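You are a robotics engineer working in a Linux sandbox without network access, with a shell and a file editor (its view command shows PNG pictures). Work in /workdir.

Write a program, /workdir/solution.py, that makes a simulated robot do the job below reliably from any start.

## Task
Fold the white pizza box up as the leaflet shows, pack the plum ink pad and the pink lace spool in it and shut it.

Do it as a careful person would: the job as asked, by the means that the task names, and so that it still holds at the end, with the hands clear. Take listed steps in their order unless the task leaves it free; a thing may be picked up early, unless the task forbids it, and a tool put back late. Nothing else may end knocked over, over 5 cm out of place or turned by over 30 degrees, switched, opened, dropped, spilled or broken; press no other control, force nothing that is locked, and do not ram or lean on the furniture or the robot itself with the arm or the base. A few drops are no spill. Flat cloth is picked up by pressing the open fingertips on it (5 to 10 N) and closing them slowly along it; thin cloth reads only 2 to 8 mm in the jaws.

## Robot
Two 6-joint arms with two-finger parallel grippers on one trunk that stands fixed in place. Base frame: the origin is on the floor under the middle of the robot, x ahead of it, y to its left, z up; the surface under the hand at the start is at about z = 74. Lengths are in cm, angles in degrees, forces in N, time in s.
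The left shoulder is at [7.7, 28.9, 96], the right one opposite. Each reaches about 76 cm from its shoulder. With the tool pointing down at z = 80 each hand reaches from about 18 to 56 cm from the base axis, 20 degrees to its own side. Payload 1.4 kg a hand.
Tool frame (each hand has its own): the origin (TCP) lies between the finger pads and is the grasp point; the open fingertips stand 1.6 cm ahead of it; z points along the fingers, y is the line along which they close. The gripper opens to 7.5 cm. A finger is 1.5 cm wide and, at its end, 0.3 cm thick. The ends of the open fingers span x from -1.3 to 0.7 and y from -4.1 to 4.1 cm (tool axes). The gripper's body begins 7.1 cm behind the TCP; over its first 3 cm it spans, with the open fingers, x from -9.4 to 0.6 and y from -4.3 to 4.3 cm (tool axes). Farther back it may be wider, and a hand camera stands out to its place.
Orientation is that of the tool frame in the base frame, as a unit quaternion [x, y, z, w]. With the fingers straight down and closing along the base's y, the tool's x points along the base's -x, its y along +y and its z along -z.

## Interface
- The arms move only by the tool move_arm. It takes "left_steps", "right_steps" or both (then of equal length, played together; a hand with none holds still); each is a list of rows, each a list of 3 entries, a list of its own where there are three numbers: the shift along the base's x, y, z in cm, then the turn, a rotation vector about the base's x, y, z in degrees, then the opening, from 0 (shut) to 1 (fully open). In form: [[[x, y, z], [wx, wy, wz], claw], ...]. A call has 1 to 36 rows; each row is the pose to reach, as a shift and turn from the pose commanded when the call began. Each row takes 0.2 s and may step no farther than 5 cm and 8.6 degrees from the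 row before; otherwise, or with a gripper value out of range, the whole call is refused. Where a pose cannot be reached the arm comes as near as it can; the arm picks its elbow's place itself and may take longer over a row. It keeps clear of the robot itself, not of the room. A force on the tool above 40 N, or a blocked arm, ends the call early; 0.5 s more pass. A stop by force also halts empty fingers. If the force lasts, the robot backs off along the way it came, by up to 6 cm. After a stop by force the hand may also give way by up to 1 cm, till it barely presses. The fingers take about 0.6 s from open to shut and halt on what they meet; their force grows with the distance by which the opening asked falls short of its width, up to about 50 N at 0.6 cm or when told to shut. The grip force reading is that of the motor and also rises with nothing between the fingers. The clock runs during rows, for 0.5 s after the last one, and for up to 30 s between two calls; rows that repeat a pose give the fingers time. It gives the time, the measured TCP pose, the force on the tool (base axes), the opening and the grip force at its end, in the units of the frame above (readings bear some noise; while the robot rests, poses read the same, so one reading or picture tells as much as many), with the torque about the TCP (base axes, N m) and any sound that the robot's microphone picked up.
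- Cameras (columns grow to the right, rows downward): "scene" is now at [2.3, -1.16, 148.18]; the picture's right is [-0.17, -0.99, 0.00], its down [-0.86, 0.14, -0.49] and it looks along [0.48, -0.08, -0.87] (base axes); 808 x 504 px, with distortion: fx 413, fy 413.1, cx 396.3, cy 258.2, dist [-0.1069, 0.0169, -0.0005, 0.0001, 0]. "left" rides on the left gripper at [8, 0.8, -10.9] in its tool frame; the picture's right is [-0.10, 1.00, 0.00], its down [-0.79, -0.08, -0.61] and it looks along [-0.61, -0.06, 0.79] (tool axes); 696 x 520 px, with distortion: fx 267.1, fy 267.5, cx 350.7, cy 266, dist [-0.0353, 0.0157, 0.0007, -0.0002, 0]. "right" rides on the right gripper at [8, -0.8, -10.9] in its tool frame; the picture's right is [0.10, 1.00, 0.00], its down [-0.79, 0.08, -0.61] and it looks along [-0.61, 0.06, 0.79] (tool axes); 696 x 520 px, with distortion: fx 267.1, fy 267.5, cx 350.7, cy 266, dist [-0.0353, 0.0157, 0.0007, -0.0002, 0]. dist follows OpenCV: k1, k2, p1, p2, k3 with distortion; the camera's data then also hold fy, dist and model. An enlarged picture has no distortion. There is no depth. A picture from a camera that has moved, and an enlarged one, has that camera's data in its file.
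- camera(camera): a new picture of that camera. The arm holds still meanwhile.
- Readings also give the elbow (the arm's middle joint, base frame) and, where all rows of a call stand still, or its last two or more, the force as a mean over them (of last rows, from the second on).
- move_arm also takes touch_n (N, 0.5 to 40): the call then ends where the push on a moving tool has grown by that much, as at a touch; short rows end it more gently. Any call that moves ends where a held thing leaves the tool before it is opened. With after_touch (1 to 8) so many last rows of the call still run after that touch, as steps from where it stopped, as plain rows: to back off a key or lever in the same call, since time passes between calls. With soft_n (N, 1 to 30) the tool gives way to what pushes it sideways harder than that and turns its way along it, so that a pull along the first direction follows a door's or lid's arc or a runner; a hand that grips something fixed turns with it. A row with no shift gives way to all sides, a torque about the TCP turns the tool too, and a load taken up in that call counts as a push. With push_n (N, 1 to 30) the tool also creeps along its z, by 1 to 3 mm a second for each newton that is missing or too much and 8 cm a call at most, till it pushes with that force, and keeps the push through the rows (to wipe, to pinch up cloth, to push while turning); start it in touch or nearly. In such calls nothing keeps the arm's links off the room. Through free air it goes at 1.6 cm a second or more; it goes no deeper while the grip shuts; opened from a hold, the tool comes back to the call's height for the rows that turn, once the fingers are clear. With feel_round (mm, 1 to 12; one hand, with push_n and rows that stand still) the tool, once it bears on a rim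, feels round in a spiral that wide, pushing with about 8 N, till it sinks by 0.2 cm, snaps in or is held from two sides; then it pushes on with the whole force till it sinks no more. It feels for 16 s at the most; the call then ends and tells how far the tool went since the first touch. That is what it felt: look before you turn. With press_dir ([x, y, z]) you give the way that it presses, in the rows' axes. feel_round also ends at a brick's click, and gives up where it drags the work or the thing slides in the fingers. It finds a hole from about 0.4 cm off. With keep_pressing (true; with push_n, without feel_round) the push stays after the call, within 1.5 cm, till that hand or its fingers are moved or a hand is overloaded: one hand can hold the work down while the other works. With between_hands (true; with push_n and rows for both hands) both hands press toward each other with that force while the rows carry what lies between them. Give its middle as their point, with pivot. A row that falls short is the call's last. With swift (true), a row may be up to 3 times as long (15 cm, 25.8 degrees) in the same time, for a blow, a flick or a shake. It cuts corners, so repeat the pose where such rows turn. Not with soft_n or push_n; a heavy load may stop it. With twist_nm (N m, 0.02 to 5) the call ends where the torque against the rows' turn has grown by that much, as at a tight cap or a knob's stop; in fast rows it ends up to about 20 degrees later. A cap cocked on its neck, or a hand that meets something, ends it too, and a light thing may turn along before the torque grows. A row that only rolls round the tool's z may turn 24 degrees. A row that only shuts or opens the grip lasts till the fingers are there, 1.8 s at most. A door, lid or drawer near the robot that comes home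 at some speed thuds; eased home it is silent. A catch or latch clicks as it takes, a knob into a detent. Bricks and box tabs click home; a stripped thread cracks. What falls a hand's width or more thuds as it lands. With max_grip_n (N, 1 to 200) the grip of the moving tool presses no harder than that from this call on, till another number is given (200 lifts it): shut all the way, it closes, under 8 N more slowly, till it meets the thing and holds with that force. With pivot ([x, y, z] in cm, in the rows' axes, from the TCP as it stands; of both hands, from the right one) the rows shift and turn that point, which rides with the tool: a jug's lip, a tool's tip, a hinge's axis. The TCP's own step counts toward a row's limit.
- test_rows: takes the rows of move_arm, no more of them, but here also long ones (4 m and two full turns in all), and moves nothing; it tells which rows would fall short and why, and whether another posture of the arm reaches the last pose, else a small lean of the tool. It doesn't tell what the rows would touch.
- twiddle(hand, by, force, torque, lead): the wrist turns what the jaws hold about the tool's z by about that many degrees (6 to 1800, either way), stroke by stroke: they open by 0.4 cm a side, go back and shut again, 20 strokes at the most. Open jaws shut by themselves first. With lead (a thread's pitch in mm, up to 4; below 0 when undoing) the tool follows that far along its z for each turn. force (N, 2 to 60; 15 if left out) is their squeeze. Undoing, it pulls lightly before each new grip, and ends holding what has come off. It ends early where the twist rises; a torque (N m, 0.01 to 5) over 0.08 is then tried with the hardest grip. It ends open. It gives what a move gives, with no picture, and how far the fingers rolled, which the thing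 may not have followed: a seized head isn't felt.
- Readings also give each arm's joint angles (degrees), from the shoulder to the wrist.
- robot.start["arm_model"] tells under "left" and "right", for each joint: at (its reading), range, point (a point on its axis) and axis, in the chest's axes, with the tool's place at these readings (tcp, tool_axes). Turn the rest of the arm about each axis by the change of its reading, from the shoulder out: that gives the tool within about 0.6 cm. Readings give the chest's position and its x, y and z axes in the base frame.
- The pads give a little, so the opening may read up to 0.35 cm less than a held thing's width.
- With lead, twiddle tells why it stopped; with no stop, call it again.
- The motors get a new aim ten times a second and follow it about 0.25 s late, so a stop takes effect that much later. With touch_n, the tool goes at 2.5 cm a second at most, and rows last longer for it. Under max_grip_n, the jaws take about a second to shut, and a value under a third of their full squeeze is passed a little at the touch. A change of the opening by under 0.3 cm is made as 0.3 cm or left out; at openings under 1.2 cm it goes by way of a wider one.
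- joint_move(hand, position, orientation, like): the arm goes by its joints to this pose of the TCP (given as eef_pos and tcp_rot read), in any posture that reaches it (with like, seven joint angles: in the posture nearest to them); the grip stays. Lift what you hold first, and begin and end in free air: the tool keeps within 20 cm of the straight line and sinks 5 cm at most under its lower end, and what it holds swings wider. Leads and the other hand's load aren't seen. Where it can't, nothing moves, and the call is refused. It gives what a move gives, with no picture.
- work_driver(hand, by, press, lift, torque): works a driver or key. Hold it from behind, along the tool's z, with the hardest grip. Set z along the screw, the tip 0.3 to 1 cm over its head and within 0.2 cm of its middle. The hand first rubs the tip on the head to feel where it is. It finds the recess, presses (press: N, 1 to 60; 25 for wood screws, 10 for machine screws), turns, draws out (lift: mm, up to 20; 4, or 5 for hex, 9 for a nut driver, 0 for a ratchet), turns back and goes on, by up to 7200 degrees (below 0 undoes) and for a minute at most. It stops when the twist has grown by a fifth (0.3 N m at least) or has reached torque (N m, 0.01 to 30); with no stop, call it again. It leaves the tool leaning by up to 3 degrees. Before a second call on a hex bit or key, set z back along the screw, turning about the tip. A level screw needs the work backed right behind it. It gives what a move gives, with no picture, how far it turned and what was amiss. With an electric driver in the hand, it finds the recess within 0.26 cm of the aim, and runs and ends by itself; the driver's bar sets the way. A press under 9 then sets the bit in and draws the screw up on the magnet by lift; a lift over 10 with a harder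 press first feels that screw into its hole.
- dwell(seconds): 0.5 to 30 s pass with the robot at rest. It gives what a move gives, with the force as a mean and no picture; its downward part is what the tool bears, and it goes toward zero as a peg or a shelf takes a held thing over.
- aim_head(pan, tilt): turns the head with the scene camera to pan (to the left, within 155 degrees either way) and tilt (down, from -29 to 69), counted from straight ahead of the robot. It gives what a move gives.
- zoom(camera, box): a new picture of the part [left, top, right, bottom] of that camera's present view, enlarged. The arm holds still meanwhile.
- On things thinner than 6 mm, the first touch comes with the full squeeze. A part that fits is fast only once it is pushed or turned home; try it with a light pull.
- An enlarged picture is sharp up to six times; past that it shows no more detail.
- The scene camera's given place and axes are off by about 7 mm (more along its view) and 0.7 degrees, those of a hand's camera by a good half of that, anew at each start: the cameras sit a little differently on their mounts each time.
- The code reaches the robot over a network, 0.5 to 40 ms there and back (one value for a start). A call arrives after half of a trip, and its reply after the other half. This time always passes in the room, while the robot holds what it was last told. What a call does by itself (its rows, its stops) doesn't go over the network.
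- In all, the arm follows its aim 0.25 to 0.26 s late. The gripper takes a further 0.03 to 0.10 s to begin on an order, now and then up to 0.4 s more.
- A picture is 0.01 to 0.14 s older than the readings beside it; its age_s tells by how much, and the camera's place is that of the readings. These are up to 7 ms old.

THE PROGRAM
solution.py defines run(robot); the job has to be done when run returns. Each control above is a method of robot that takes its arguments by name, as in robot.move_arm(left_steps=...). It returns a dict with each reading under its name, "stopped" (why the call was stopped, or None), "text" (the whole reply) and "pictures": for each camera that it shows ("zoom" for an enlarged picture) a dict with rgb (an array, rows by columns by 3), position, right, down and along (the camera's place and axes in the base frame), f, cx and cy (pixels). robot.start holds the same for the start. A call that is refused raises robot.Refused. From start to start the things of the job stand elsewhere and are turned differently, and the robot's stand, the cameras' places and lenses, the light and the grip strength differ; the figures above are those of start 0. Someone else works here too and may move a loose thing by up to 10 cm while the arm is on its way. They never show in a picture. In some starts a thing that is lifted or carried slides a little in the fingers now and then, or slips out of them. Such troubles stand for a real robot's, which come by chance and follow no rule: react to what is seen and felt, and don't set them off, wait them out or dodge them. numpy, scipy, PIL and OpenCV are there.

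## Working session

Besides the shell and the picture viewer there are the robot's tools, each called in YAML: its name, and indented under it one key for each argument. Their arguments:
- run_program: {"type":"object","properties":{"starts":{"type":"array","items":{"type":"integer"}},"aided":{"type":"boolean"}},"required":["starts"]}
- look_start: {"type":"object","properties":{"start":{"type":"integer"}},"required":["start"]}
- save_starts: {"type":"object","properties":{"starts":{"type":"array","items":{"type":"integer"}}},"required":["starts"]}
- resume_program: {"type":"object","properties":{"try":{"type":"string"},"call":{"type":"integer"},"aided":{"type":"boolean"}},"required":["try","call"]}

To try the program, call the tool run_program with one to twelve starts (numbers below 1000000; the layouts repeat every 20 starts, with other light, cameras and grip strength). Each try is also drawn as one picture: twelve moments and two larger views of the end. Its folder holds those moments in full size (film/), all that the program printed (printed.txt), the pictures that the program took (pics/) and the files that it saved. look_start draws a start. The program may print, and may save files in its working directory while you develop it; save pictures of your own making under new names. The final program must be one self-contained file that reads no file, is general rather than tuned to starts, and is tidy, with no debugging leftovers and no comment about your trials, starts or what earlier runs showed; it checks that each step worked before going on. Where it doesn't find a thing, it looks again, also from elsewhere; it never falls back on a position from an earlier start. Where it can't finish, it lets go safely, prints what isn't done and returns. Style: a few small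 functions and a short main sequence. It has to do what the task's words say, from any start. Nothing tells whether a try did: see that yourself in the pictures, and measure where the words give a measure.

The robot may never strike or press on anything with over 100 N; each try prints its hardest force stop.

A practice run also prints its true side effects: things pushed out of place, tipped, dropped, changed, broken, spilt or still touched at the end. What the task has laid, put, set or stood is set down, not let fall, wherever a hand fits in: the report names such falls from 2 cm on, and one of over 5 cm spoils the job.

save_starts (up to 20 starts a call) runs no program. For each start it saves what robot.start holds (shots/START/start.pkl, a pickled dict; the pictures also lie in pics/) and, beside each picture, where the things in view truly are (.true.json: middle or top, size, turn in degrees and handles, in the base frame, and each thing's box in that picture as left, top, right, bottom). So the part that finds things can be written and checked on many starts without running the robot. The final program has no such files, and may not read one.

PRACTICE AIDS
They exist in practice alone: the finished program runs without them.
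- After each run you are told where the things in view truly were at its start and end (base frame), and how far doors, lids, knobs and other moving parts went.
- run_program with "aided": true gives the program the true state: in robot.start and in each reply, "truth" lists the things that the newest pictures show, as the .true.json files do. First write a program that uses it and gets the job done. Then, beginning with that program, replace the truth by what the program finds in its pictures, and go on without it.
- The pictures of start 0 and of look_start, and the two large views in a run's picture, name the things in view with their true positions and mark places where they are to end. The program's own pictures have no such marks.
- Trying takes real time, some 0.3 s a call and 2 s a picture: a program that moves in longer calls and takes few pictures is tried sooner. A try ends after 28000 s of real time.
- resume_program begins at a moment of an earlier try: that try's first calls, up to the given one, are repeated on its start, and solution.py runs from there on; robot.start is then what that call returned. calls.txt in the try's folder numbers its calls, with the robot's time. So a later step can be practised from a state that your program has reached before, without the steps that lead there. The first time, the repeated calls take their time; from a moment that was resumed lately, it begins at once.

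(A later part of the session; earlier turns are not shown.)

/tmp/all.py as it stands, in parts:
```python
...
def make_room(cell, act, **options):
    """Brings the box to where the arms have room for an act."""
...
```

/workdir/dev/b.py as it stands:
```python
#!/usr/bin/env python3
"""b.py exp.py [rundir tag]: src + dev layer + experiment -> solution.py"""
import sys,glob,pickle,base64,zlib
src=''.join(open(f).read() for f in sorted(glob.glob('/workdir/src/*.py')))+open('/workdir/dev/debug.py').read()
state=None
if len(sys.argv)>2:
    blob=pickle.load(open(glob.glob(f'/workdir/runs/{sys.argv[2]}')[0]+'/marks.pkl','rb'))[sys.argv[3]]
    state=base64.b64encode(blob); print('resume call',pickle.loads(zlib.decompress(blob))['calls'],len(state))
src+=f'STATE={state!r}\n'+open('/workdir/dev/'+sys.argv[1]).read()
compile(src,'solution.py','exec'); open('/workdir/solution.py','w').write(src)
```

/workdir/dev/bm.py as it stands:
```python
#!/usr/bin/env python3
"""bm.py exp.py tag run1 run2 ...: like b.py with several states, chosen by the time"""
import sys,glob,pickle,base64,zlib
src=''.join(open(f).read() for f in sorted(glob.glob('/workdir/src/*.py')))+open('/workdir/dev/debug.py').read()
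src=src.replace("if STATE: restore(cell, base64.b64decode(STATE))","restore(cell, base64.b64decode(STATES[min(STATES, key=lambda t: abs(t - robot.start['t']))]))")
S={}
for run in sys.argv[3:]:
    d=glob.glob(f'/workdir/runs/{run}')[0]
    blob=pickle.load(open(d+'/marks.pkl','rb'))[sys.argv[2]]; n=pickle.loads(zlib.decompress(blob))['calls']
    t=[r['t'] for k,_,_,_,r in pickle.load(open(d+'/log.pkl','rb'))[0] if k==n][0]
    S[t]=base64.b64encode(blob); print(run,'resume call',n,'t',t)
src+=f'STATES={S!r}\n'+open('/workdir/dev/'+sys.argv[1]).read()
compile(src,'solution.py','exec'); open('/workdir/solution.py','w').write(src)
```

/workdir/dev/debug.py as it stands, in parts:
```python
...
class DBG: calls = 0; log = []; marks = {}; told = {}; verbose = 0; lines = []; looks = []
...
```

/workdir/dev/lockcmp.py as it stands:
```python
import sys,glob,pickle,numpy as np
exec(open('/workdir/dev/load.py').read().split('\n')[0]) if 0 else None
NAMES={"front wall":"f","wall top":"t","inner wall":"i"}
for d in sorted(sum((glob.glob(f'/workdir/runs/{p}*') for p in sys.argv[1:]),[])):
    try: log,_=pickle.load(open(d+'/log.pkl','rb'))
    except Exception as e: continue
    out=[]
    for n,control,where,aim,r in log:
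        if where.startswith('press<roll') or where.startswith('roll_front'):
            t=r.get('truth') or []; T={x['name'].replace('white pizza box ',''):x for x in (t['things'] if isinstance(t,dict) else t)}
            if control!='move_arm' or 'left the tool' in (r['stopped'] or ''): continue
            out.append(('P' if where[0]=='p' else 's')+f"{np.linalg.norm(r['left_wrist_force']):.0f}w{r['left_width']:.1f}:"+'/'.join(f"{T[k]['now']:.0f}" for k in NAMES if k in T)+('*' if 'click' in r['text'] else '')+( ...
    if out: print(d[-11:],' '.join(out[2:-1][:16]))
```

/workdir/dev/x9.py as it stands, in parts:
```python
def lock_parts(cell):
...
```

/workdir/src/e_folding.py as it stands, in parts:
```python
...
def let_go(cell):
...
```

resume_program:
  try: "098_start40"
  call: 311
  aided: true

```text
start 40: the program ran to its end; ended at 849 s after 33 calls; force stops 0; side effects: none; picture: runs/109_start40/film.png
truly, at the start (base frame, cm): white pizza box middle [41.7, 3.4, 74.1], turned -176.0 degrees; plum ink pad middle [51.4, 29.0, 74.8], turned -57.0 degrees; white pizza box inside top [41.7, 3.2, 74.3], turned -176.0 degrees; pink lace spool middle [51.1, -40.3, 74.9], turned -86.0 degrees; white pizza box right lid wing middle [33.2, -17.7, 74.1], turned to 0.0 degrees (shut 90.0, open 0.0); white pizza box lid middle [43.2, -16.7, 74.1], turned to 0.0 degrees (shut 90.0, open 0.0); white pizza box right back ear middle [31.4, -7.7, 74.1], turned to 0.0 degrees (shut 90.0, open 0.0); white pizza box lid flap middle [43.9, -26.0, 74.1], turned to 0.0 degrees (shut 90.0, open 0.0); white pizza box back wall middle [42.5, -6.9, 74.1], turned to -0.0 degrees (shut 90.0, open 0.0); white pizza box left lid wing middle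 [53.2, -16.2, 74.1], turned to 0.0 degrees (shut 90.0, open 0.0); white pizza box right side middle [30.6, 2.6, 74.1], turned to 0.0 degrees (shut 90.0, open 0.0); white pizza box left back ear middle [53.5, -6.0, 74.1], turned to 0.0 degrees (shut 90.0, open 0.0); white pizza box left side middle [52.7, 4.2, 74.1], turned to 0.0 degrees (shut 90.0, open 0.0); white pizza box right front ear middle [29.9, 13.0, 74.1], turned to -0.0 degrees (shut 90.0, open 0.0); white pizza box front wall middle [40.9, 13.7, 74.1], turned to -0.0 degrees (shut 90.0, open 0.0); white pizza box inner wall middle [40.5, 19.1, 74.1], turned to 0.0 degrees (shut 90.0, open 0.0)
truly, at the end (base frame, cm): white pizza box middle [40.0, 5.4, 74.2], turned -172.0 degrees; plum ink pad middle [49.4, 42.5, 74.8], turned -90.0 degrees; white pizza box inside top [40.1, 5.2, 74.3], turned -172.0 degrees; pink lace spool middle [51.1, -40.3, 74.9], turned -86.0 degrees; white pizza box right front ear middle [33.3, 12.1, 76.5], turned to 89.6 degrees (shut 90.0, open 0.0); white pizza box front wall middle [38.9, 13.3, 76.6], turned to 89.4 degrees (shut 90.0, open 0.0); white pizza box inner wall middle [39.0, 12.6, 76.6], turned to 90.7 degrees (shut 90.0, open 0.0); white pizza box wall top middle [38.9, 12.9, 79.0], turned to 88.4 degrees (shut 90.0, open 0.0); white pizza box right side middle [31.5, 4.2, 76.6], turned to 91.6 degrees (shut 90.0, open 0.0); white pizza box left front ear middle [44.5, 13.7, 76.5], turned to 89.6 degrees (shut 90.0, open 0.0); white pizza box left side middle [48.5, 6.6, 76.6], turned to 91.6 degrees (shut 90.0, open 0.0); white pizza box right back ear middle [35.3, -3.0, 76.5], turned to 89.1 degrees (shut 90.0, open 0.0); white pizza box left back ear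 middle [46.9, -1.3, 76.5], turned to 89.6 degrees (shut 90.0, open 0.0); white pizza box back wall middle [41.5, -4.8, 74.1], turned to -0.0 degrees (shut 90.0, open 0.0); white pizza box lid middle [42.9, -14.5, 74.1], turned to 0.0 degrees (shut 90.0, open 0.0); white pizza box right lid wing middle [33.0, -16.3, 74.2], turned to 1.3 degrees (shut 90.0, open 0.0)
truly, parts that move: white pizza box right lid wing turns from 90 (shut) to 0 (open) degrees: 0 at the start, 0 to 1.3 on the way, 1.3 at the end; white pizza box lid turns from 90 (shut) to 0 (open) degrees: 0 at the start, -0.3 to 0 on the way, 0 at the end; white pizza box right back ear turns from 90 (shut) to 0 (open) degrees: 0 at the start, 0 to 89.4 on the way, 89.1 at the end; white pizza box lid flap turns from 90 (shut) to 0 (open) degrees: 0 at the start, 0 to 0 on the way, 0 at the end; white pizza box back wall turns from 90 (shut) to 0 (open) degrees: -0 at the start, -1 to 0.5 on the way, -0 at the end; white pizza box left lid wing turns from 90 (shut) to 0 (open) degrees: 0 at the start, 0 to 1.3 on the way, 1.3 at the end; white pizza box right side turns from 90 (shut) to 0 (open) degrees: 0 at the start, 0 to 92 on the way, 91.6 at the end; white pizza box left back ear turns from 90 (shut) to 0 (open) degrees: 0 at the start, 0 to 89.8 on the way, 89.6 at the end
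sweep w3.25 g15 |31 [  6.  -9. -28.] 91.2/61.5/52.7 tilt 0.0 
sweep w2.97 g5 |16 [ 5. -9. -7.] 90.2/68.5/76.2 tilt 0.0 
(5.3, 2.6, 5) w2.63 g5 |7 [ 1. -5. -1.] 89.9/69.3/83.1 tilt 0.0 
(5.3, 2.6, 4) w2.60 g3 |9 [ 1. -1. -0.] 89.3/69.5/83.6 tilt 0.0 
(5.5, 0.85, 0) w0.92 g7 |5 [0. 0. 3.] 90.0/69.6/110.3 tilt 0.0 
(5.05, 1.3, 24) w1.32 g0 |23 [  0.  -1. -21.] 89.8/70.8/107.9 tilt 0.0 
(5.0, 0.7, 27) w0.92 g15 |25 [  1.  -2. -23.] 89.6/80.2/100.2 tilt 1.0 CLICK
(5.0, 1.3, 27) w1.29 g0 |25 [  1.  -3. -23.] 90.6/87.8/91.3 tilt 0.0 CLICK
(5.3, 1.8, 6) w1.79 g0 |2 [0. 0. 0.] 89.4/88.4/90.7 tilt 0.0 CLICK
calls 344 real 151s
```

resume_program:
  try: "098_start50"
  call: 364
  aided: true

```text
start 50: the program ran to its end; ended at 1005 s after 38 calls; force stops 1, the hardest at 40 N; side effects: kit box inner is still touched; kit box roll is still touched; picture: runs/110_start50/film.png
truly, at the start (base frame, cm): white pizza box middle [28.1, 0.2, 74.1], turned -177.0 degrees; plum ink pad middle [35.9, 26.4, 74.8], turned -66.0 degrees; white pizza box inside top [28.1, 0.0, 74.3], turned -177.0 degrees; pink lace spool middle [32.1, -37.6, 74.9], turned -82.0 degrees; white pizza box front wall middle [27.6, 10.5, 74.1], turned to -0.0 degrees (shut 90.0, open 0.0); white pizza box wall top middle [27.4, 13.2, 74.1], turned to -0.0 degrees (shut 90.0, open 0.0); white pizza box left front ear middle [38.6, 11.2, 74.1], turned to -0.0 degrees (shut 90.0, open 0.0); white pizza box inner wall middle [27.3, 15.9, 74.1], turned to 0.0 degrees (shut 90.0, open 0.0); white pizza box left side middle [39.2, 0.7, 74.1], turned to 0.0 degrees (shut 90.0, open 0.0); white pizza box back wall middle [28.7, -10.2, 74.1], turned to -0.0 degrees (shut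 90.0, open 0.0); white pizza box lid middle [29.2, -19.9, 74.1], turned to 0.0 degrees (shut 90.0, open 0.0); white pizza box right front ear middle [16.5, 10.1, 74.1], turned to -0.0 degrees (shut 90.0, open 0.0); white pizza box left back ear middle [39.7, -9.5, 74.1], turned to 0.0 degrees (shut 90.0, open 0.0); white pizza box left lid wing middle [39.2, -19.7, 74.1], turned to 0.0 degrees (shut 90.0, open 0.0); white pizza box right side middle [17.1, -0.4, 74.1], turned to 0.0 degrees (shut 90.0, open 0.0); white pizza box right back ear middle [17.6, -10.7, 74.1], turned to 0.0 degrees (shut 90.0, open 0.0)
truly, at the end (base frame, cm): white pizza box middle [35.9, 6.3, 74.1], turned 176.0 degrees; plum ink pad middle [34.8, 44.1, 74.8], turned 90.0 degrees; white pizza box inside top [35.9, 6.1, 74.3], turned 176.0 degrees; pink lace spool middle [32.1, -37.6, 74.9], turned -82.0 degrees; white pizza box right front ear middle [30.8, 14.3, 76.5], turned to 89.6 degrees (shut 90.0, open 0.0); white pizza box inner wall middle [36.4, 13.5, 76.8], turned to 107.2 degrees (shut 90.0, open 0.0); white pizza box front wall middle [36.5, 14.2, 76.6], turned to 89.8 degrees (shut 90.0, open 0.0); white pizza box wall top middle [36.5, 13.8, 79.1], turned to 71.5 degrees (shut 90.0, open 0.0); white pizza box right side middle [27.4, 6.9, 76.6], turned to 91.8 degrees (shut 90.0, open 0.0); white pizza box left front ear middle [42.1, 13.4, 76.5], turned to 89.6 degrees (shut 90.0, open 0.0); white pizza box right back ear middle [29.5, -0.9, 76.5], turned to 89.6 degrees (shut 90.0, open 0.0); white pizza box left side middle [44.5, 5.6, 76.6], turned to 91.8 degrees (shut 90.0, open 0.0); white pizza box left back ear middle [41.2, -1.8, 76.5], turned to 89.0 degrees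 (shut 90.0, open 0.0); white pizza box back wall middle [35.2, -4.0, 74.2], turned to 0.3 degrees (shut 90.0, open 0.0); white pizza box lid middle [34.4, -13.8, 74.2], turned to -0.4 degrees (shut 90.0, open 0.0); white pizza box right lid wing middle [24.4, -13.4, 74.2], turned to 1.2 degrees (shut 90.0, open 0.0)
truly, parts that move: white pizza box front wall turns from 90 (shut) to 0 (open) degrees: -0 at the start, -0 to 90.5 on the way, 89.8 at the end; white pizza box wall top turns from 90 (shut) to 0 (open) degrees: -0 at the start, -0 to 71.5 on the way, 71.5 at the end; white pizza box left front ear turns from 90 (shut) to 0 (open) degrees: -0 at the start, -0 to 90.1 on the way, 89.6 at the end; white pizza box inner wall turns from 90 (shut) to 0 (open) degrees: 0 at the start, 0 to 114.8 on the way, 107.2 at the end; white pizza box left side turns from 90 (shut) to 0 (open) degrees: 0 at the start, 0 to 91.8 on the way, 91.8 at the end; white pizza box back wall turns from 90 (shut) to 0 (open) degrees: -0 at the start, -0.6 to 0.4 on the way, 0.3 at the end; white pizza box lid turns from 90 (shut) to 0 (open) degrees: 0 at the start, -0.5 to 0.1 on the way, -0.4 at the end; white pizza box right front ear turns from 90 (shut) to 0 (open) degrees: -0 at the start, -0 to 90.3 on the way, 89.6 at the end
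sweep w2.98 g6 |15 [  6.  -8. -10.] 90.5/66.5/71.7 tilt 0.0 
(5.3, 2.6, 5) w2.53 g5 |5 [ 2. -4.  4.] 90.1/68.4/84.6 tilt 0.0 
(5.3, 2.6, 4) w2.50 g3 |5 [ 2. -1.  4.] 90.0/68.0/85.2 tilt 0.0 
(5.5, 0.85, 0) w0.88 g21 |4 [-0.  0.  2.] 90.0/69.3/110.7 tilt 0.0 
#390 press STOP stopped in row 20 (left hand): the force on the tool passed its limit at 40 N (the readings are from after the []
Stopped: stopped in row 20 (left hand): the force on the tool passed 
(5.5, 0.85, 0) w0.88 g16 |4 [0. 1. 4.] 90.3/64.9/114.8 tilt 0.0 
(5.05, 1.3, 28) w1.26 g0 |27 [  2.  -2. -21.] 89.9/70.4/108.5 tilt 0.0 
(5.0, 0.7, 31) w0.86 g32 |29 [  2.  -2. -23.] 89.9/70.5/109.6 tilt 0.0 
(5.0, 1.3, 31) w1.22 g0 |29 [  2.  -4. -22.] 89.8/71.4/107.3 tilt 0.0 
(5.0, 0.5, 31) w0.86 g36 |27 [  2.  -2. -24.] 89.9/71.0/109.1 tilt 0.0 
(5.0, 1.3, 31) w1.24 g0 |29 [  2.  -4. -24.] 89.8/71.4/107.3 tilt 0.0 
(5.5, 0.8, 0) w0.86 g28 |4 [0. 0. 5.] 90.0/69.9/110.2 tilt 0.0 
(5.05, 1.3, 31) w1.25 g0 |28 [  2.  -2. -22.] 89.8/71.0/107.7 tilt 0.0 
(5.0, 0.7, 34) w0.86 g30 |30 [  3.  -2. -23.] 89.9/71.0/109.1 tilt 0.0 
(5.0, 1.3, 34) w1.24 g0 |30 [  2.  -4. -24.] 89.8/71.5/107.2 tilt 0.0 
(5.0, 0.5, 34) w0.86 g36 |31 [  2.  -2. -25.] 89.9/71.3/108.8 tilt 0.0 
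(5.0, 1.3, 34) w1.24 g0 |29 [  2.  -3. -24.] 89.8/71.5/107.2 tilt 0.0 
calls 402 real 185s
```

```bash
cd /workdir && python3 dev/lockcmp.py 098 097 095 094; sed -n 1,200p dev/debug.py
```

```text
094_start20 s29w3.2:91/62/54 s2w4.8:80/37/37 s12w2.9:91/76/69 P6w2.6:90/90/62 P3w2.6:90/90/63 P5w1.0:90/70/109 P20w1.8:91/89/90* P3w1.8:90/90/90
094_start29 s29w3.3:91/62/53 s5w4.6:81/37/41 s12w2.9:90/67/80 P10w2.6:90/69/84 P3w2.6:90/69/84 P3w0.9:90/69/111 P23w1.8:90/71/108 P5w0.9:90/71/109 P25w1.8:91/89/90* P5w1.8:89/89/90
094_start32 s27w3.2:91/60/58 s3w4.8:78/36/41 s16w2.9:90/68/79 P11w2.6:90/87/66 P5w2.6:88/86/68 P4w0.9:90/70/110 P21w1.8:91/89/90* P2w1.8:89/89/90
094_start38 s13w2.9:90/73/73 P5w2.5:90/89/65 P4w2.5:90/89/66 P6w0.8:90/70/110 P22w1.8:91/89/90* P5w1.8:89/89/90
095_start31 s10w3.0:90/94/49 P5w2.5:90/97/55 P2w2.5:90/98/56 P5w1.0:90/70/109 P25w1.7:90/69/109 P5w0.9:90/70/110 P25w1.7:91/89/90* P3w1.8:89/89/90
095_start44 s30w3.3:91/71/38 s4w4.8:80/39/28 s14w3.0:90/94/52 P4w2.5:90/97/57 P2w2.5:90/97/57 P5w0.9:90/70/109 P21w1.8:91/89/90* P1w1.8:89/89/90
097_start33 s13w3.1:91/93/44 P11w2.6:91/97/55 P7w2.5:91/98/55 P4w1.0:90/70/106 P23w1.8:90/69/107 P5w1.0:90/70/109 P24w1.7:90/69/110 P5w0.9:90/70/110 P26w1.8:91/90/90* P5w1.8:89/90/89
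097_start35 s30w3.3:91/65/49 s1w4.8:79/37/37 s10w3.0:90/67/78 P8w2.5:89/73/82 P5w2.5:89/72/83 P5w0.9:90/69/111 P24w1.7:90/70/106 P1w0.9:90/67/113 P28w1.7:90/70/107 P5w0.9:90/66/114 P29w1.7:90/70/108 P3w0.9:90/66/114 P28w1.7:91/89/90* P1w1.8:89/89/90
097_start45 s26w3.2:91/62/57 s2w4.8:78/43/32 s12w3.0:91/86/58 P6w2.7:91/94/58 P2w2.6:90/95/58 P6w0.9:90/71/109 P20w1.8:91/90/90* P4w1.8:89/90/90
097_start46 s30w3.2:91/65/50 s3w4.8:77/42/30 s12w2.9:90/90/54 P8w2.5:90/97/56 P2w2.5:90/97/56 P2w0.8:90/70/110 P19w1.8:91/90/90* P0w1.9:89/90/90
098_start40 s30w3.3:91/64/50 s3w4.8:80/36/37 s16w3.1:90/67/76 P8w2.6:90/69/84 P5w2.6:90/68/85 P3w0.8:90/70/110 P22w1.8:90/71/108 P5w0.9:90/70/110 P26w1.8:90/71/108 P4w0.9:90/70/110 P29w1.8:90/71/107 P5w1.0:90/70/108 P29w1.8:90/72/107 P4w0.9:90/71/109 P29w1.8:90/71/107 s3w5.9:90/71/108
098_start41 s31w3.3:91/61/54 s3w4.8:79/36/38 s13w3.0:90/68/75 P6w2.6:88/76/79 P6w2.5:89/76/80 P4w0.8:90/71/110 P19w1.8:91/86/94* P2w1.9:89/89/90
098_start42 s29w3.2:91/64/52 s3w4.5:80/45/30 s9w2.9:90/92/53 P7w2.5:90/97/58 P3w2.5:90/97/58 P3w0.9:90/71/109 P22w1.8:91/88/91* P2w1.8:89/88/91
098_start50 s15w3.1:91/66/69 P4w2.5:90/67/87 P6w2.5:90/66/88 P4w0.9:90/67/112 P21w1.7:90/68/104 P3w0.9:90/63/117 P25w1.8:90/71/108 P5w0.9:90/70/110 P28w1.8:90/71/108 P3w1.0:90/70/109 P29w1.7:90/72/107 P1w0.9:90/70/110 P31w1.7:90/71/107 s2w6.0:90/70/108 s1w4.0:90/70/109 s4w4.7:90/70/109
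098_start52 s28w3.2:91/64/50 s3w4.6:81/39/30 s10w3.0:90/92/54 P5w2.6:90/97/56 P8w2.6:90/97/56 P5w1.0:90/70/108 P23w1.7:90/70/109 P5w1.0:90/70/109 P27w1.7:90/69/109 P4w0.9:90/70/110 P26w1.7:91/90/90* P4w1.8:89/90/89
098_start66 s12w3.0:91/95/40 P7w2.5:91/98/55 P5w2.5:90/98/55 P2w0.9:90/70/109 P22w1.7:90/70/109 P3w0.9:90/70/110 P24w1.7:91/90/89* P1w1.8:89/90/89


# ================================================================ DEV LAYER
import pickle, base64, zlib, time, signal
np.set_printoptions(precision=2, suppress=True, linewidth=200)
NAMES = {"left side": "far", "right side": "near", "left front ear": "far front ear", "right front ear": "near front ear", "left back ear": "far back ear", "right back ear": "near back ear", "front wall": "front", "wall top": "top", "inner wall": "inner", "back wall": "back", "lid": "lid", "lid flap": "flap", "left lid wing": "far wing", "right lid wing": "near wing"}
SHORT = lambda n: n if " " not in n else "".join(w[0] for w in n.split())
class DBG: calls = 0; log = []; marks = {}; told = {}; verbose = 0; lines = []; looks = []
def say(*a, level=0):
    s = re.sub(r"\[ +", "[", re.sub(" +", " ", " ".join(map(str, a))))
    DBG.lines.append(s)
    if level <= DBG.verbose: print(s)
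def truth(cell):
    t = cell.reply.get("truth") or []
    return {x["name"].replace("white pizza box ", ""): x for x in (t["things"] if isinstance(t, dict) else t)}
def true_place(cell):
    b = truth(cell).get("white pizza box")
    return None if not b or "centre" not in b else np.array([*b["centre"][:2], (b["yaw"] + 360) % 360 - 180, b["tilt"]])
def true_angles(cell):
    T = truth(cell); return {v: T[k]["now"] for k, v in NAMES.items() if k in T and "now" in T[k]}
_call = Cell.call
def call(self, control, **k):
    r = _call(self, control, **k); DBG.calls += 1
    A = true_angles(self); ch = {n: a for n, a in A.items() if abs(a - DBG.told.get(n, 0)) >= 1.5}; DBG.told.update(ch)
    import traceback
    where = "<".join(f.name for f in traceback.extract_stack()[::-1] if f.name not in ("call", "play", "move", "go", "<module>", "<lambda>", "run", "achieve", "try_step", "look_", "do_job", "experiment", "persist", "prepare", "touch_", "bear_") and "solution" in f.filename)[:26]
    DBG.log.append((DBG.calls, control, where, dict(self.aim), {a: b for a, b in r.items() if a not in ("pictures", "arm_model")}))
    heard = [l for l in r["text"].split("\n") if "heard" in l]
    if control == "move_arm":
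        s = f"#{DBG.calls} {where}"
        for h in HANDS:
            if h + "_steps" in k and self.read(h)[0][2] < 90: s += f" {h[0].upper()}{self.box[1].T @ (self.model[h].tool(joints(h, *self.read(h)))[0] - self.box[0])}|{np.linalg.norm(r[h + '_wrist_force']):.0f} w{self.width(h):.1f}"
        say(s, true_place(self), *(f"{SHORT(n)}={a:.0f}" for n, a in ch.items()), *heard, level=2)
    if r["stopped"] or "out of reach" in r["text"]: say(f"#{DBG.calls} {where} STOP", (r["stopped"] or "")[:110], [l[:150] for l in r["text"].split("\n") if "out of reach" in l], level=1 if "left the tool" in (r["stopped"] or "") else 0)
    return r
Cell.call = call
_fit = fit_box
_play = Cell.play
def play(self, rows, options):
    left = _play(self, rows, options)
    if DBG.lines and re.match(r"#\d+ (raise_side|lift_edge|hold_down)", DBG.lines[-1]):
        h = next(iter(rows[0])); DBG.lines[-1] += re.sub(" +", " ", f" F{np.round(self.box[1].T @ self.feel(h, TIP)[1], 1)}")
    return left
Cell.play = play
def fit_box(*a):
    out = _fit(*a); DBG.fit = out[2]; DBG.looks.append((DBG.calls, a[0].p, a[0].R, a[3:], out)); return out
_look = Cell.look
def look_(self, *free, **expected):
    try: return _look(self, *free, **expected)
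    finally:
        A, tp = true_angles(self), true_place(self)
        say(f"#{DBG.calls} look", np.round(place_of(self.box), 1), "" if tp is None else np.round(place_of(self.box) - tp[:3], 1), f"fit {DBG.fit:.2f}", *(f"{SHORT(n)}={self.angles[n]:.0f}" + (f"/{A[n]:.0f}" if n in A else "") for n in (*free, *expected)), level=1)
Cell.look = look_
_touch = Cell.touch
def touch_(self, hand, way):
    z = self.model[hand].x[2]; _touch(self, hand, way); say(f"touch {hand} {self.model[hand].x[2] - z:.2f}", level=1)
Cell.touch = touch_
def mark(cell, tag):
    d = {k: v for k, v in cell.__dict__.items() if k not in ("robot", "reply", "model", "eye", "items")}
    d.update(x={h: (m.x, 0) for h, m in cell.model.items()}, eye={**cell.eye.__dict__, "image": None}, items={n: p for n, (_, p) in cell.items.items()}, calls=DBG.calls, pinch=bool(cell.pinch), hold=None, in_hand=None)
    DBG.marks[tag] = zlib.compress(pickle.dumps(d)); say("MARK", tag, DBG.calls, level=1)
def restore(cell, blob):
    d = pickle.loads(zlib.decompress(blob))
    for h, (x, droop) in d.pop("x").items(): cell.model[h].x = x
    cell.eye = Camera.__new__(Camera); cell.eye.__dict__.update(d.pop("eye"), image=np.zeros((504, 808, 3), np.float32))
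    cell.items = {n: (PAD if n == PAD.name else SPOOL, p) for n, p in d.pop("items").items()}
    DBG.calls = d.pop("calls"); cell.__dict__.update(d)
    cell.pinch = on_wall(cell) if d.get("pinch") or d.get("pinching") else None
    return cell
def flush():
    pickle.dump(DBG.marks, open("marks.pkl", "wb")); pickle.dump((DBG.log, DBG.looks), open("log.pkl", "wb")); open("trace.txt", "w").write("\n".join(DBG.lines))
_Stopped_init = Stopped.__init__
def _stopped(self, *a): _Stopped_init(self, *a); say("Stopped:", str(a[0])[:60])
Stopped.__init__ = _stopped
_try_step = try_step
class Enough(Exception): pass
DBG.until = None
def try_step(cell, step, *a):
    n = DBG.calls
    why = _try_step(cell, step, *a)
    A = true_angles(cell)
    say(f"== {step.what} #{n}-{DBG.calls} at", np.round(place_of(cell.box)), *(f"{SHORT(k)}={cell.angles[k]:.0f}" + (f"/{A[k]:.0f}" if k in A else "") for k in dict.fromkeys("+".join(step.limits).split("+"))), "" if is_done(cell, step) else "NOT DONE")
    mark(cell, step.what if is_done(cell, step) else f"failed {DBG.calls}")
    if DBG.until and DBG.until in step.what and is_done(cell, step): raise Enough()
    return why
_persist = persist
def persist(cell, what, attempt):
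    n = DBG.calls; _persist(cell, what, attempt); say(f"== {what} #{n}-{DBG.calls}", level=0 if "pack" in what or DBG.calls - n > 40 else 1); mark(cell, what)
    if DBG.until and DBG.until in what: raise Enough()
def run(robot):
    import resource; resource.setrlimit(resource.RLIMIT_CPU, (1500, 1500))
    DBG.calls = 0; DBG.log = []; DBG.marks = {}; DBG.told = {}; DBG.lines = []; DBG.looks = []
    cell = Cell(robot); t = time.time()
    if STATE: restore(cell, base64.b64decode(STATE))
    try: experiment(cell)
    except (Unfinished, Stopped, Enough) as why: say("ENDED:", why)
    finally: say(f"calls {DBG.calls} real {time.time() - t:.0f}s"); flush()
```

```bash
cd /workdir && sed -i 's/out\[2:-1\]\[:16\]/out[2:-1][:90]/' dev/lockcmp.py && python3 dev/lockcmp.py 098_start40 098_start50; ls dev
```

```text
098_start40 s30w3.3:91/64/50 s3w4.8:80/36/37 s16w3.1:90/67/76 P8w2.6:90/69/84 P5w2.6:90/68/85 P3w0.8:90/70/110 P22w1.8:90/71/108 P5w0.9:90/70/110 P26w1.8:90/71/108 P4w0.9:90/70/110 P29w1.8:90/71/107 P5w1.0:90/70/108 P29w1.8:90/72/107 P4w0.9:90/71/109 P29w1.8:90/71/107 s3w5.9:90/71/108 s4w4.0:90/70/108 s3w4.7:90/70/108 s10w3.0:90/57/91 P11w2.6:90/68/86 P8w2.6:89/68/87 P5w0.9:90/69/111 P27w1.7:90/70/108 P2w0.8:90/66/113 P27w1.8:90/70/107 P4w0.9:90/65/115 P29w1.8:90/71/108 P3w1.0:90/70/109 P29w1.7:90/72/107 P5w0.9:90/70/110 P29w1.7:90/71/107 s3w6.0:90/70/108 s5w4.0:90/70/109 s2w4.7:90/70/109 s9w3.0:90/56/93 P10w2.6:90/66/89 P3w2.6:89/65/90 P4w0.9:90/67/113 P26w1.7:90/70/107 P4w0.9:90/65/115 P28w1.8:90/71/108 P4w0.9:90/70/110 P29w1.8:90/71/107 P2w0.9:90/67/112 P30w1.7:90/71/107 P1w0.9:90/70/110 P30w1.7:90/71/107 s3w6.0:90/70/108 s4w4.0:90/70/109 s3w4.7:90/70/109 s16w3.0:90/55/93 P5w2.6:90/61/92 P3w2.6:88/62/93 P5w0.9:90/65/114 P25w1.8:90/69/108 P2w0.9:90/64/115 P27w1.7:91/89/91*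 P6w1.7:89/88/91
098_start50 s15w3.1:91/66/69 P4w2.5:90/67/87 P6w2.5:90/66/88 P4w0.9:90/67/112 P21w1.7:90/68/104 P3w0.9:90/63/117 P25w1.8:90/71/108 P5w0.9:90/70/110 P28w1.8:90/71/108 P3w1.0:90/70/109 P29w1.7:90/72/107 P1w0.9:90/70/110 P31w1.7:90/71/107 s2w6.0:90/70/108 s1w4.0:90/70/109 s4w4.7:90/70/109 s10w2.9:90/53/93 P7w2.4:90/63/94 P5w2.5:89/58/97 P4w0.9:90/62/117 P21w1.8:90/69/107 P1w0.9:90/63/116 P20w1.8:91/86/94* P2w1.8:89/86/93
ang.py
b.py
bm.py
body.npz
bodyfit.py
boxm.py
build.sh
cal.py
chk.py
coll.npy
collfit.py
debug.py
e1.py
e10.py
e11.py
e12.py
e13.py
e14.py
e15.py
e16.py
e17.py
e18.py
e19.py
e2.py
e20.py
e21.py
e22.py
e23.py
e24.py
e25.py
e26.py
e27.py
e28.py
e29.py
e3.py
e30.py
e31.py
e32.py
e33.py
e34.py
e35.py
e36.py
e37.py
e38.py
e39.py
e4.py
e40.py
e41.py
e42.py
e43.py
e5.py
e6.py
e7.py
e8.py
e9.py
errm.py
evalfit.py
evalitem.py
flatfit.py
fmap.py
g3.py
items.py
jumps.py
kin.py
last.py
load.py
lockcmp.py
lockx.py
mk.py
mot.py
packedcheck.py
packtest.py
reach.py
rig.py
room.py
shutcmp.py
steps.py
sub.py
swings.py
teleports.py
tr.sh
tuck.py
tuck2.py
viz.py
wd.py
why.py
x1.py
x2.py
x3.py
x4.py
x5.py
x6.py
x7.py
x8.py
x9.py
```

```bash
cd /workdir && cat dev/lockx.py > dev/x9.py; cat >> dev/x9.py <<'EOF'
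def experiment(cell):
    DBG.verbose = 0
    make_room(cell, partial(roll_front, attempt=0))
    at, show, press, sweep_over = lock_parts(cell)
    sweep_over()
    press(6, (5.3, 3, 12), (5.15, 2.6, 19), (5.3, 2.6, 5), split=False)
    press(1, (5.3, 2.6, 4), split=False)
    let_go(cell)
    for narrowest, hardest in ((0.85, 24), (0.85, 28)):
        with suppress(Stopped):
            press(1, (5.4, 2.2, 1), (5.5, 1.6, 0), (5.5, narrowest, 0), (5.5, narrowest, 0), split=False)
            press(1, (5.3, narrowest, 9), (5.15, narrowest, 16), (5.05, narrowest, hardest), (5.05, narrowest, hardest), (5.05, 1.3, hardest), split=False)
            for opening in (0.7, 1.3, 0.95, 1.3, 0.88, 1.3, 0.8, 1.3):
                if not cell.clicks:
                    press(3, (5.0, opening, 33), (5.0, opening, 33), split=False)
            for F in (36, 39, 42, 45, 48):
                if not cell.clicks:
                    press(3, (5.0, 1.3, F), (5.0, 1.3, F), split=False)
            if cell.clicks:
                press(1, (5.05, 1.8, 27), (5.05, 1.8, 27), (5.3, 1.8, 6), split=False)
        if cell.clicks: break
EOF
python3 dev/bm.py x9.py "raise the front wall" 098_start40 098_start50 098_start52
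```

```text
098_start40 resume call 311 t 750.8
098_start50 resume call 364 t 895.3
098_start52 resume call 300 t 717.4
```

resume_program:
  try: "098_start50"
  call: 364
  aided: true

```text
start 50: the program ran to its end; ended at 988 s after 32 calls; force stops 0; side effects: none; picture: runs/111_start50/film.png
truly, at the start (base frame, cm): white pizza box middle [28.1, 0.2, 74.1], turned -177.0 degrees; plum ink pad middle [35.9, 26.4, 74.8], turned -66.0 degrees; white pizza box inside top [28.1, 0.0, 74.3], turned -177.0 degrees; pink lace spool middle [32.1, -37.6, 74.9], turned -82.0 degrees; white pizza box front wall middle [27.6, 10.5, 74.1], turned to -0.0 degrees (shut 90.0, open 0.0); white pizza box wall top middle [27.4, 13.2, 74.1], turned to -0.0 degrees (shut 90.0, open 0.0); white pizza box left front ear middle [38.6, 11.2, 74.1], turned to -0.0 degrees (shut 90.0, open 0.0); white pizza box inner wall middle [27.3, 15.9, 74.1], turned to 0.0 degrees (shut 90.0, open 0.0); white pizza box left side middle [39.2, 0.7, 74.1], turned to 0.0 degrees (shut 90.0, open 0.0); white pizza box back wall middle [28.7, -10.2, 74.1], turned to -0.0 degrees (shut 90.0, open 0.0); white pizza box lid middle [29.2, -19.9, 74.1], turned to 0.0 degrees (shut 90.0, open 0.0); white pizza box right front ear middle [16.5, 10.1, 74.1], turned to -0.0 degrees (shut 90.0, open 0.0); white pizza box left back ear middle [39.7, -9.5, 74.1], turned to 0.0 degrees (shut 90.0, open 0.0); white pizza box left lid wing middle [39.2, -19.7, 74.1], turned to 0.0 degrees (shut 90.0, open 0.0); white pizza box right side middle [17.1, -0.4, 74.1], turned to 0.0 degrees (shut 90.0, open 0.0); white pizza box right back ear middle [17.6, -10.7, 74.1], turned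 to 0.0 degrees (shut 90.0, open 0.0)
truly, at the end (base frame, cm): white pizza box middle [36.3, 6.2, 74.1], turned 176.0 degrees; plum ink pad middle [34.8, 44.1, 74.8], turned 90.0 degrees; white pizza box inside top [36.3, 6.0, 74.3], turned 176.0 degrees; pink lace spool middle [32.1, -37.6, 74.9], turned -82.0 degrees; white pizza box right front ear middle [31.1, 14.1, 76.5], turned to 89.6 degrees (shut 90.0, open 0.0); white pizza box inner wall middle [36.8, 13.4, 76.6], turned to 90.7 degrees (shut 90.0, open 0.0); white pizza box front wall middle [36.8, 14.1, 76.6], turned to 89.4 degrees (shut 90.0, open 0.0); white pizza box wall top middle [36.8, 13.8, 79.0], turned to 88.4 degrees (shut 90.0, open 0.0); white pizza box right side middle [27.7, 6.7, 76.6], turned to 91.6 degrees (shut 90.0, open 0.0); white pizza box left front ear middle [42.4, 13.4, 76.5], turned to 89.6 degrees (shut 90.0, open 0.0); white pizza box left side middle [44.8, 5.6, 76.6], turned to 91.6 degrees (shut 90.0, open 0.0); white pizza box right back ear middle [29.9, -1.0, 76.5], turned to 89.8 degrees (shut 90.0, open 0.0); white pizza box left back ear middle [41.6, -1.8, 76.5], turned to 89.2 degrees (shut 90.0, open 0.0); white pizza box back wall middle [35.6, -4.1, 74.1], turned to -0.0 degrees (shut 90.0, open 0.0); white pizza box lid middle [34.9, -13.9, 74.1], turned to 0.0 degrees (shut 90.0, open 0.0); white pizza box right lid wing middle [24.9, -13.5, 74.2], turned to 1.2 degrees (shut 90.0, open 0.0)
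truly, parts that move: white pizza box front wall turns from 90 (shut) to 0 (open) degrees: -0 at the start, -0 to 91.1 on the way, 89.4 at the end; white pizza box wall top turns from 90 (shut) to 0 (open) degrees: -0 at the start, -0 to 88.4 on the way, 88.4 at the end; white pizza box left front ear turns from 90 (shut) to 0 (open) degrees: -0 at the start, -0 to 105.4 on the way, 89.6 at the end; white pizza box inner wall turns from 90 (shut) to 0 (open) degrees: 0 at the start, 0 to 108.6 on the way, 90.7 at the end; white pizza box left side turns from 90 (shut) to 0 (open) degrees: 0 at the start, 0 to 92 on the way, 91.6 at the end; white pizza box back wall turns from 90 (shut) to 0 (open) degrees: -0 at the start, -0 to 1 on the way, -0 at the end; white pizza box lid turns from 90 (shut) to 0 (open) degrees: 0 at the start, 0 to 0.6 on the way, 0 at the end; white pizza box right front ear turns from 90 (shut) to 0 (open) degrees: -0 at the start, -0 to 105.4 on the way, 89.6 at the end
sweep w3.19 g8 |27 [  5.  -9. -25.] 91.1/58.1/61.6 tilt 0.0 
sweep w2.88 g6 |16 [ 5. -9. -9.] 90.5/67.0/75.5 tilt 0.0 
(5.3, 2.6, 5) w2.53 g5 |7 [ 2. -4.  6.] 90.5/83.4/70.8 tilt 0.0 
(5.3, 2.6, 4) w2.50 g3 |6 [ 1. -1.  6.] 90.5/83.1/71.2 tilt 0.0 
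(5.5, 0.85, 0) w0.96 g24 |4 [-0.  0.  1.] 89.8/69.7/108.6 tilt 1.0 
(5.05, 1.3, 24) w1.28 g0 |17 [  1.  -1. -16.] 90.5/83.9/95.2 tilt 0.0 CLICK
(5.3, 1.8, 6) w1.78 g0 |3 [-0. -0.  1.] 89.4/88.4/90.7 tilt 0.0 CLICK
calls 396 real 135s
```

```bash
cd /workdir && cat dev/lockx.py > dev/x9.py; cat >> dev/x9.py <<'EOF'
def experiment(cell):
    DBG.verbose = 0
    make_room(cell, partial(roll_front, attempt=0))
    at, show, press, sweep_over = lock_parts(cell)
    sweep_over()
    with suppress(Stopped):
        press(6, (5.3, 3, 12), (5.15, 2.6, 19), (5.05, 2.6, 24), (5.0, 2.6, 28), (5.0, 2.6, 32), (5.0, 3.2, 32), (5.0, 2.2, 32), (5.0, 2.6, 36), (5.3, 2.6, 5))
    press(1, (5.3, 2.6, 4), split=False)
    let_go(cell)
    for narrowest, hardest in ((0.85, 24), (0.85, 28)):
        with suppress(Stopped):
            press(1, (5.4, 2.2, 1), (5.5, 1.6, 0), (5.5, narrowest, 0), (5.5, narrowest, 0), split=False)
            press(1, (5.3, narrowest, 9), (5.15, narrowest, 16), (5.05, narrowest, hardest), (5.05, narrowest, hardest), (5.05, 1.3, hardest), split=False)
            for opening in (0.7, 1.3, 0.95, 1.3, 0.88, 1.3, 0.8, 1.3):
                if not cell.clicks:
                    press(3, (5.0, opening, 33), (5.0, opening, 33), split=False)
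            for F in (36, 39, 42, 45, 48):
                if not cell.clicks:
                    press(3, (5.0, 1.3, F), (5.0, 1.3, F), split=False)
            if cell.clicks:
                press(1, (5.05, 1.8, 27), (5.05, 1.8, 27), (5.3, 1.8, 6), split=False)
        if cell.clicks: break
EOF
python3 dev/bm.py x9.py "raise the front wall" 098_start40 098_start50 098_start52
```

```text
098_start40 resume call 311 t 750.8
098_start50 resume call 364 t 895.3
098_start52 resume call 300 t 717.4
```

resume_program:
  try: "098_start40"
  call: 311
  aided: true

```text
start 40: the program ran to its end; ended at 853 s after 39 calls; force stops 0; side effects: none; picture: runs/112_start40/film.png
truly, at the start (base frame, cm): white pizza box middle [41.7, 3.4, 74.1], turned -176.0 degrees; plum ink pad middle [51.4, 29.0, 74.8], turned -57.0 degrees; white pizza box inside top [41.7, 3.2, 74.3], turned -176.0 degrees; pink lace spool middle [51.1, -40.3, 74.9], turned -86.0 degrees; white pizza box right lid wing middle [33.2, -17.7, 74.1], turned to 0.0 degrees (shut 90.0, open 0.0); white pizza box lid middle [43.2, -16.7, 74.1], turned to 0.0 degrees (shut 90.0, open 0.0); white pizza box right back ear middle [31.4, -7.7, 74.1], turned to 0.0 degrees (shut 90.0, open 0.0); white pizza box lid flap middle [43.9, -26.0, 74.1], turned to 0.0 degrees (shut 90.0, open 0.0); white pizza box back wall middle [42.5, -6.9, 74.1], turned to -0.0 degrees (shut 90.0, open 0.0); white pizza box left lid wing middle [53.2, -16.2, 74.1], turned to 0.0 degrees (shut 90.0, open 0.0); white pizza box right side middle [30.6, 2.6, 74.1], turned to 0.0 degrees (shut 90.0, open 0.0); white pizza box left back ear middle [53.5, -6.0, 74.1], turned to 0.0 degrees (shut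 90.0, open 0.0); white pizza box left side middle [52.7, 4.2, 74.1], turned to 0.0 degrees (shut 90.0, open 0.0); white pizza box right front ear middle [29.9, 13.0, 74.1], turned to -0.0 degrees (shut 90.0, open 0.0); white pizza box front wall middle [40.9, 13.7, 74.1], turned to -0.0 degrees (shut 90.0, open 0.0); white pizza box inner wall middle [40.5, 19.1, 74.1], turned to 0.0 degrees (shut 90.0, open 0.0)
truly, at the end (base frame, cm): white pizza box middle [39.7, 5.4, 74.2], turned -172.0 degrees; plum ink pad middle [49.4, 42.5, 74.8], turned -90.0 degrees; white pizza box inside top [39.8, 5.2, 74.3], turned -172.0 degrees; pink lace spool middle [51.1, -40.3, 74.9], turned -86.0 degrees; white pizza box right front ear middle [33.1, 12.1, 76.5], turned to 89.6 degrees (shut 90.0, open 0.0); white pizza box front wall middle [38.6, 13.2, 76.6], turned to 89.4 degrees (shut 90.0, open 0.0); white pizza box inner wall middle [38.7, 12.5, 76.6], turned to 90.6 degrees (shut 90.0, open 0.0); white pizza box wall top middle [38.7, 12.9, 79.0], turned to 88.6 degrees (shut 90.0, open 0.0); white pizza box right side middle [31.2, 4.2, 76.6], turned to 91.5 degrees (shut 90.0, open 0.0); white pizza box left front ear middle [44.3, 13.7, 76.5], turned to 89.6 degrees (shut 90.0, open 0.0); white pizza box left side middle [48.2, 6.6, 76.6], turned to 91.5 degrees (shut 90.0, open 0.0); white pizza box right back ear middle [35.0, -3.0, 76.5], turned to 89.1 degrees (shut 90.0, open 0.0); white pizza box left back ear middle [46.6, -1.3, 76.5], turned to 89.6 degrees (shut 90.0, open 0.0); white pizza box back wall middle [41.2, -4.9, 74.2], turned to 0.0 degrees (shut 90.0, open 0.0); white pizza box lid middle [42.6, -14.6, 74.2], turned to -0.0 degrees (shut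 90.0, open 0.0); white pizza box right lid wing middle [32.7, -16.3, 74.2], turned to 1.3 degrees (shut 90.0, open 0.0)
truly, parts that move: white pizza box right lid wing turns from 90 (shut) to 0 (open) degrees: 0 at the start, 0 to 1.3 on the way, 1.3 at the end; white pizza box lid turns from 90 (shut) to 0 (open) degrees: 0 at the start, -0.2 to 0 on the way, -0 at the end; white pizza box right back ear turns from 90 (shut) to 0 (open) degrees: 0 at the start, 0 to 89.4 on the way, 89.1 at the end; white pizza box lid flap turns from 90 (shut) to 0 (open) degrees: 0 at the start, 0 to 0 on the way, 0 at the end; white pizza box back wall turns from 90 (shut) to 0 (open) degrees: -0 at the start, -0.4 to -0 on the way, 0 at the end; white pizza box left lid wing turns from 90 (shut) to 0 (open) degrees: 0 at the start, 0 to 1.3 on the way, 1.3 at the end; white pizza box right side turns from 90 (shut) to 0 (open) degrees: 0 at the start, 0 to 92 on the way, 91.5 at the end; white pizza box left back ear turns from 90 (shut) to 0 (open) degrees: 0 at the start, 0 to 89.8 on the way, 89.6 at the end
sweep w3.22 g13 |31 [  6.  -9. -28.] 91.2/59.8/55.4 tilt 0.0 
sweep w3.02 g5 |14 [  5.  -9. -11.] 90.5/66.8/75.0 tilt 0.0 
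(5.3, 3, 12) w2.97 g3 |12 [ 1. -6. -7.] 89.8/69.9/77.9 tilt 0.0 
(5.15, 2.6, 19) w2.63 g7 |21 [  1.  -6. -16.] 89.7/70.3/82.7 tilt 0.0 
(5.05, 2.6, 24) w2.63 g8 |25 [  1.  -7. -22.] 89.6/71.4/81.6 tilt 0.0 
(5.0, 2.6, 28) w2.63 g8 |29 [  1.  -7. -25.] 89.4/72.4/80.7 tilt 0.0 
(5.0, 2.6, 32) w2.66 g8 |30 [  1.  -8. -26.] 89.3/73.1/80.0 tilt 0.0 
(5.0, 3.2, 32) w3.16 g0 |31 [  1.  -9. -25.] 89.2/74.0/72.0 tilt 0.0 
(5.0, 2.2, 32) w2.38 g11 |29 [  1.  -7. -26.] 89.5/90.5/66.8 tilt 0.0 
(5.0, 2.6, 36) w2.66 g0 |32 [  1.  -8. -25.] 90.6/89.9/63.0 tilt 0.0 
(5.3, 2.6, 5) w2.46 g4 |11 [ 1. -5.  3.] 90.5/88.3/67.0 tilt 0.0 
(5.3, 2.6, 4) w2.41 g3 |2 [ 1. -0.  3.] 90.5/88.0/67.9 tilt 0.0 
(5.5, 0.85, 0) w0.87 g26 |4 [0. 1. 0.] 90.0/69.9/110.2 tilt 0.0 
(5.05, 1.3, 24) w1.26 g0 |20 [  1.  -1. -20.] 90.5/87.8/91.8 tilt 0.0 CLICK
(5.3, 1.8, 6) w1.76 g0 |2 [ 0. -1.  0.] 89.4/88.6/90.6 tilt 0.0 CLICK
calls 350 real 145s
```

```bash
cd /workdir && cat dev/lockx.py > dev/x9.py; cat >> dev/x9.py <<'EOF'
def experiment(cell):
    DBG.verbose = 0
    make_room(cell, partial(roll_front, attempt=0))
    at, show, press, sweep_over = lock_parts(cell)
    sweep_over()
    with suppress(Stopped):
        press(6, (5.3, 3.3, 12), (5.15, 3.3, 20), (5.05, 3.3, 29), split=False)
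        press(6, (5.05, 2.3, 29), (5.05, 2.3, 29), split=False)
        press(6, (5.3, 2.6, 5), split=False)
    press(1, (5.3, 2.6, 4), split=False)
    let_go(cell)
    for narrowest, hardest in ((0.85, 24), (0.85, 28)):
        with suppress(Stopped):
            press(1, (5.4, 2.2, 1), (5.5, 1.6, 0), (5.5, narrowest, 0), (5.5, narrowest, 0), split=False)
            press(1, (5.3, narrowest, 9), (5.15, narrowest, 16), (5.05, narrowest, hardest), (5.05, narrowest, hardest), (5.05, 1.3, hardest), split=False)
            for opening in (0.7, 1.3, 0.88, 1.3):
                if not cell.clicks:
                    press(3, (5.0, opening, 30), (5.0, opening, 30), split=False)
            if cell.clicks:
                press(1, (5.05, 1.8, 27), (5.05, 1.8, 27), (5.3, 1.8, 6), split=False)
        if cell.clicks: break
EOF
python3 dev/bm.py x9.py "raise the front wall" 098_start40 098_start50 098_start52
```

```text
098_start40 resume call 311 t 750.8
098_start50 resume call 364 t 895.3
098_start52 resume call 300 t 717.4
```

resume_program:
  try: "098_start40"
  call: 311
  aided: true

```text
start 40: the program ran to its end; ended at 846 s after 33 calls; force stops 0; side effects: none; picture: runs/113_start40/film.png
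truly, at the start (base frame, cm): white pizza box middle [41.7, 3.4, 74.1], turned -176.0 degrees; plum ink pad middle [51.4, 29.0, 74.8], turned -57.0 degrees; white pizza box inside top [41.7, 3.2, 74.3], turned -176.0 degrees; pink lace spool middle [51.1, -40.3, 74.9], turned -86.0 degrees; white pizza box right lid wing middle [33.2, -17.7, 74.1], turned to 0.0 degrees (shut 90.0, open 0.0); white pizza box lid middle [43.2, -16.7, 74.1], turned to 0.0 degrees (shut 90.0, open 0.0); white pizza box right back ear middle [31.4, -7.7, 74.1], turned to 0.0 degrees (shut 90.0, open 0.0); white pizza box lid flap middle [43.9, -26.0, 74.1], turned to 0.0 degrees (shut 90.0, open 0.0); white pizza box back wall middle [42.5, -6.9, 74.1], turned to -0.0 degrees (shut 90.0, open 0.0); white pizza box left lid wing middle [53.2, -16.2, 74.1], turned to 0.0 degrees (shut 90.0, open 0.0); white pizza box right side middle [30.6, 2.6, 74.1], turned to 0.0 degrees (shut 90.0, open 0.0); white pizza box left back ear middle [53.5, -6.0, 74.1], turned to 0.0 degrees (shut 90.0, open 0.0); white pizza box left side middle [52.7, 4.2, 74.1], turned to 0.0 degrees (shut 90.0, open 0.0); white pizza box right front ear middle [29.9, 13.0, 74.1], turned to -0.0 degrees (shut 90.0, open 0.0); white pizza box front wall middle [40.9, 13.7, 74.1], turned to -0.0 degrees (shut 90.0, open 0.0); white pizza box inner wall middle [40.5, 19.1, 74.1], turned to 0.0 degrees (shut 90.0, open 0.0)
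truly, at the end (base frame, cm): white pizza box middle [40.0, 5.3, 74.2], turned -172.0 degrees; plum ink pad middle [49.4, 42.5, 74.8], turned -90.0 degrees; white pizza box inside top [40.1, 5.1, 74.3], turned -172.0 degrees; pink lace spool middle [51.1, -40.3, 74.9], turned -86.0 degrees; white pizza box right front ear middle [33.4, 12.0, 76.5], turned to 89.6 degrees (shut 90.0, open 0.0); white pizza box front wall middle [38.9, 13.2, 76.6], turned to 89.4 degrees (shut 90.0, open 0.0); white pizza box inner wall middle [39.0, 12.5, 76.6], turned to 90.7 degrees (shut 90.0, open 0.0); white pizza box wall top middle [39.0, 12.8, 79.0], turned to 88.5 degrees (shut 90.0, open 0.0); white pizza box right side middle [31.5, 4.1, 76.6], turned to 91.6 degrees (shut 90.0, open 0.0); white pizza box left front ear middle [44.6, 13.6, 76.5], turned to 89.6 degrees (shut 90.0, open 0.0); white pizza box right back ear middle [35.3, -3.1, 76.5], turned to 89.1 degrees (shut 90.0, open 0.0); white pizza box left side middle [48.5, 6.5, 76.6], turned to 91.6 degrees (shut 90.0, open 0.0); white pizza box left back ear middle [46.9, -1.4, 76.5], turned to 89.6 degrees (shut 90.0, open 0.0); white pizza box back wall middle [41.5, -4.9, 74.2], turned to -0.0 degrees (shut 90.0, open 0.0); white pizza box lid middle [42.9, -14.6, 74.1], turned to 0.0 degrees (shut 90.0, open 0.0); white pizza box right lid wing middle [33.0, -16.3, 74.2], turned to 1.3 degrees (shut 90.0, open 0.0)
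truly, parts that move: white pizza box right lid wing turns from 90 (shut) to 0 (open) degrees: 0 at the start, 0 to 1.3 on the way, 1.3 at the end; white pizza box lid turns from 90 (shut) to 0 (open) degrees: 0 at the start, -0.1 to 0 on the way, 0 at the end; white pizza box right back ear turns from 90 (shut) to 0 (open) degrees: 0 at the start, 0 to 89.4 on the way, 89.1 at the end; white pizza box lid flap turns from 90 (shut) to 0 (open) degrees: 0 at the start, 0 to 0 on the way, 0 at the end; white pizza box back wall turns from 90 (shut) to 0 (open) degrees: -0 at the start, -0.9 to 0.3 on the way, -0 at the end; white pizza box left lid wing turns from 90 (shut) to 0 (open) degrees: 0 at the start, 0 to 1.3 on the way, 1.3 at the end; white pizza box right side turns from 90 (shut) to 0 (open) degrees: 0 at the start, 0 to 92 on the way, 91.6 at the end; white pizza box left back ear turns from 90 (shut) to 0 (open) degrees: 0 at the start, 0 to 89.8 on the way, 89.6 at the end
sweep w3.28 g14 |31 [  6.  -9. -28.] 91.2/60.6/53.2 tilt 0.0 
sweep w2.97 g6 |14 [ 5. -9. -7.] 90.2/68.8/76.0 tilt 0.0 
(5.05, 3.3, 29) w3.30 g1 |32 [ -0.  -9. -25.] 89.8/71.2/73.9 tilt 0.0 
(5.05, 2.3, 29) w2.55 g17 |30 [  1.  -7. -23.] 89.3/72.9/81.9 tilt 0.0 
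(5.3, 2.6, 5) w2.69 g4 |10 [ 0. -5. -0.] 88.8/74.6/78.3 tilt 0.0 
(5.3, 2.6, 4) w2.69 g4 |4 [ 0. -1.  1.] 88.8/74.4/78.8 tilt 0.0 
(5.5, 0.85, 0) w0.84 g42 |3 [-0.  0.  0.] 90.0/70.1/110.0 tilt 0.0 
(5.05, 1.3, 24) w1.26 g0 |20 [  0.  -1. -20.] 90.5/87.9/91.2 tilt 0.0 CLICK
(5.3, 1.8, 6) w1.74 g0 |2 [ 0. -0. -0.] 89.4/88.5/90.7 tilt 0.0 CLICK
calls 344 real 135s
```

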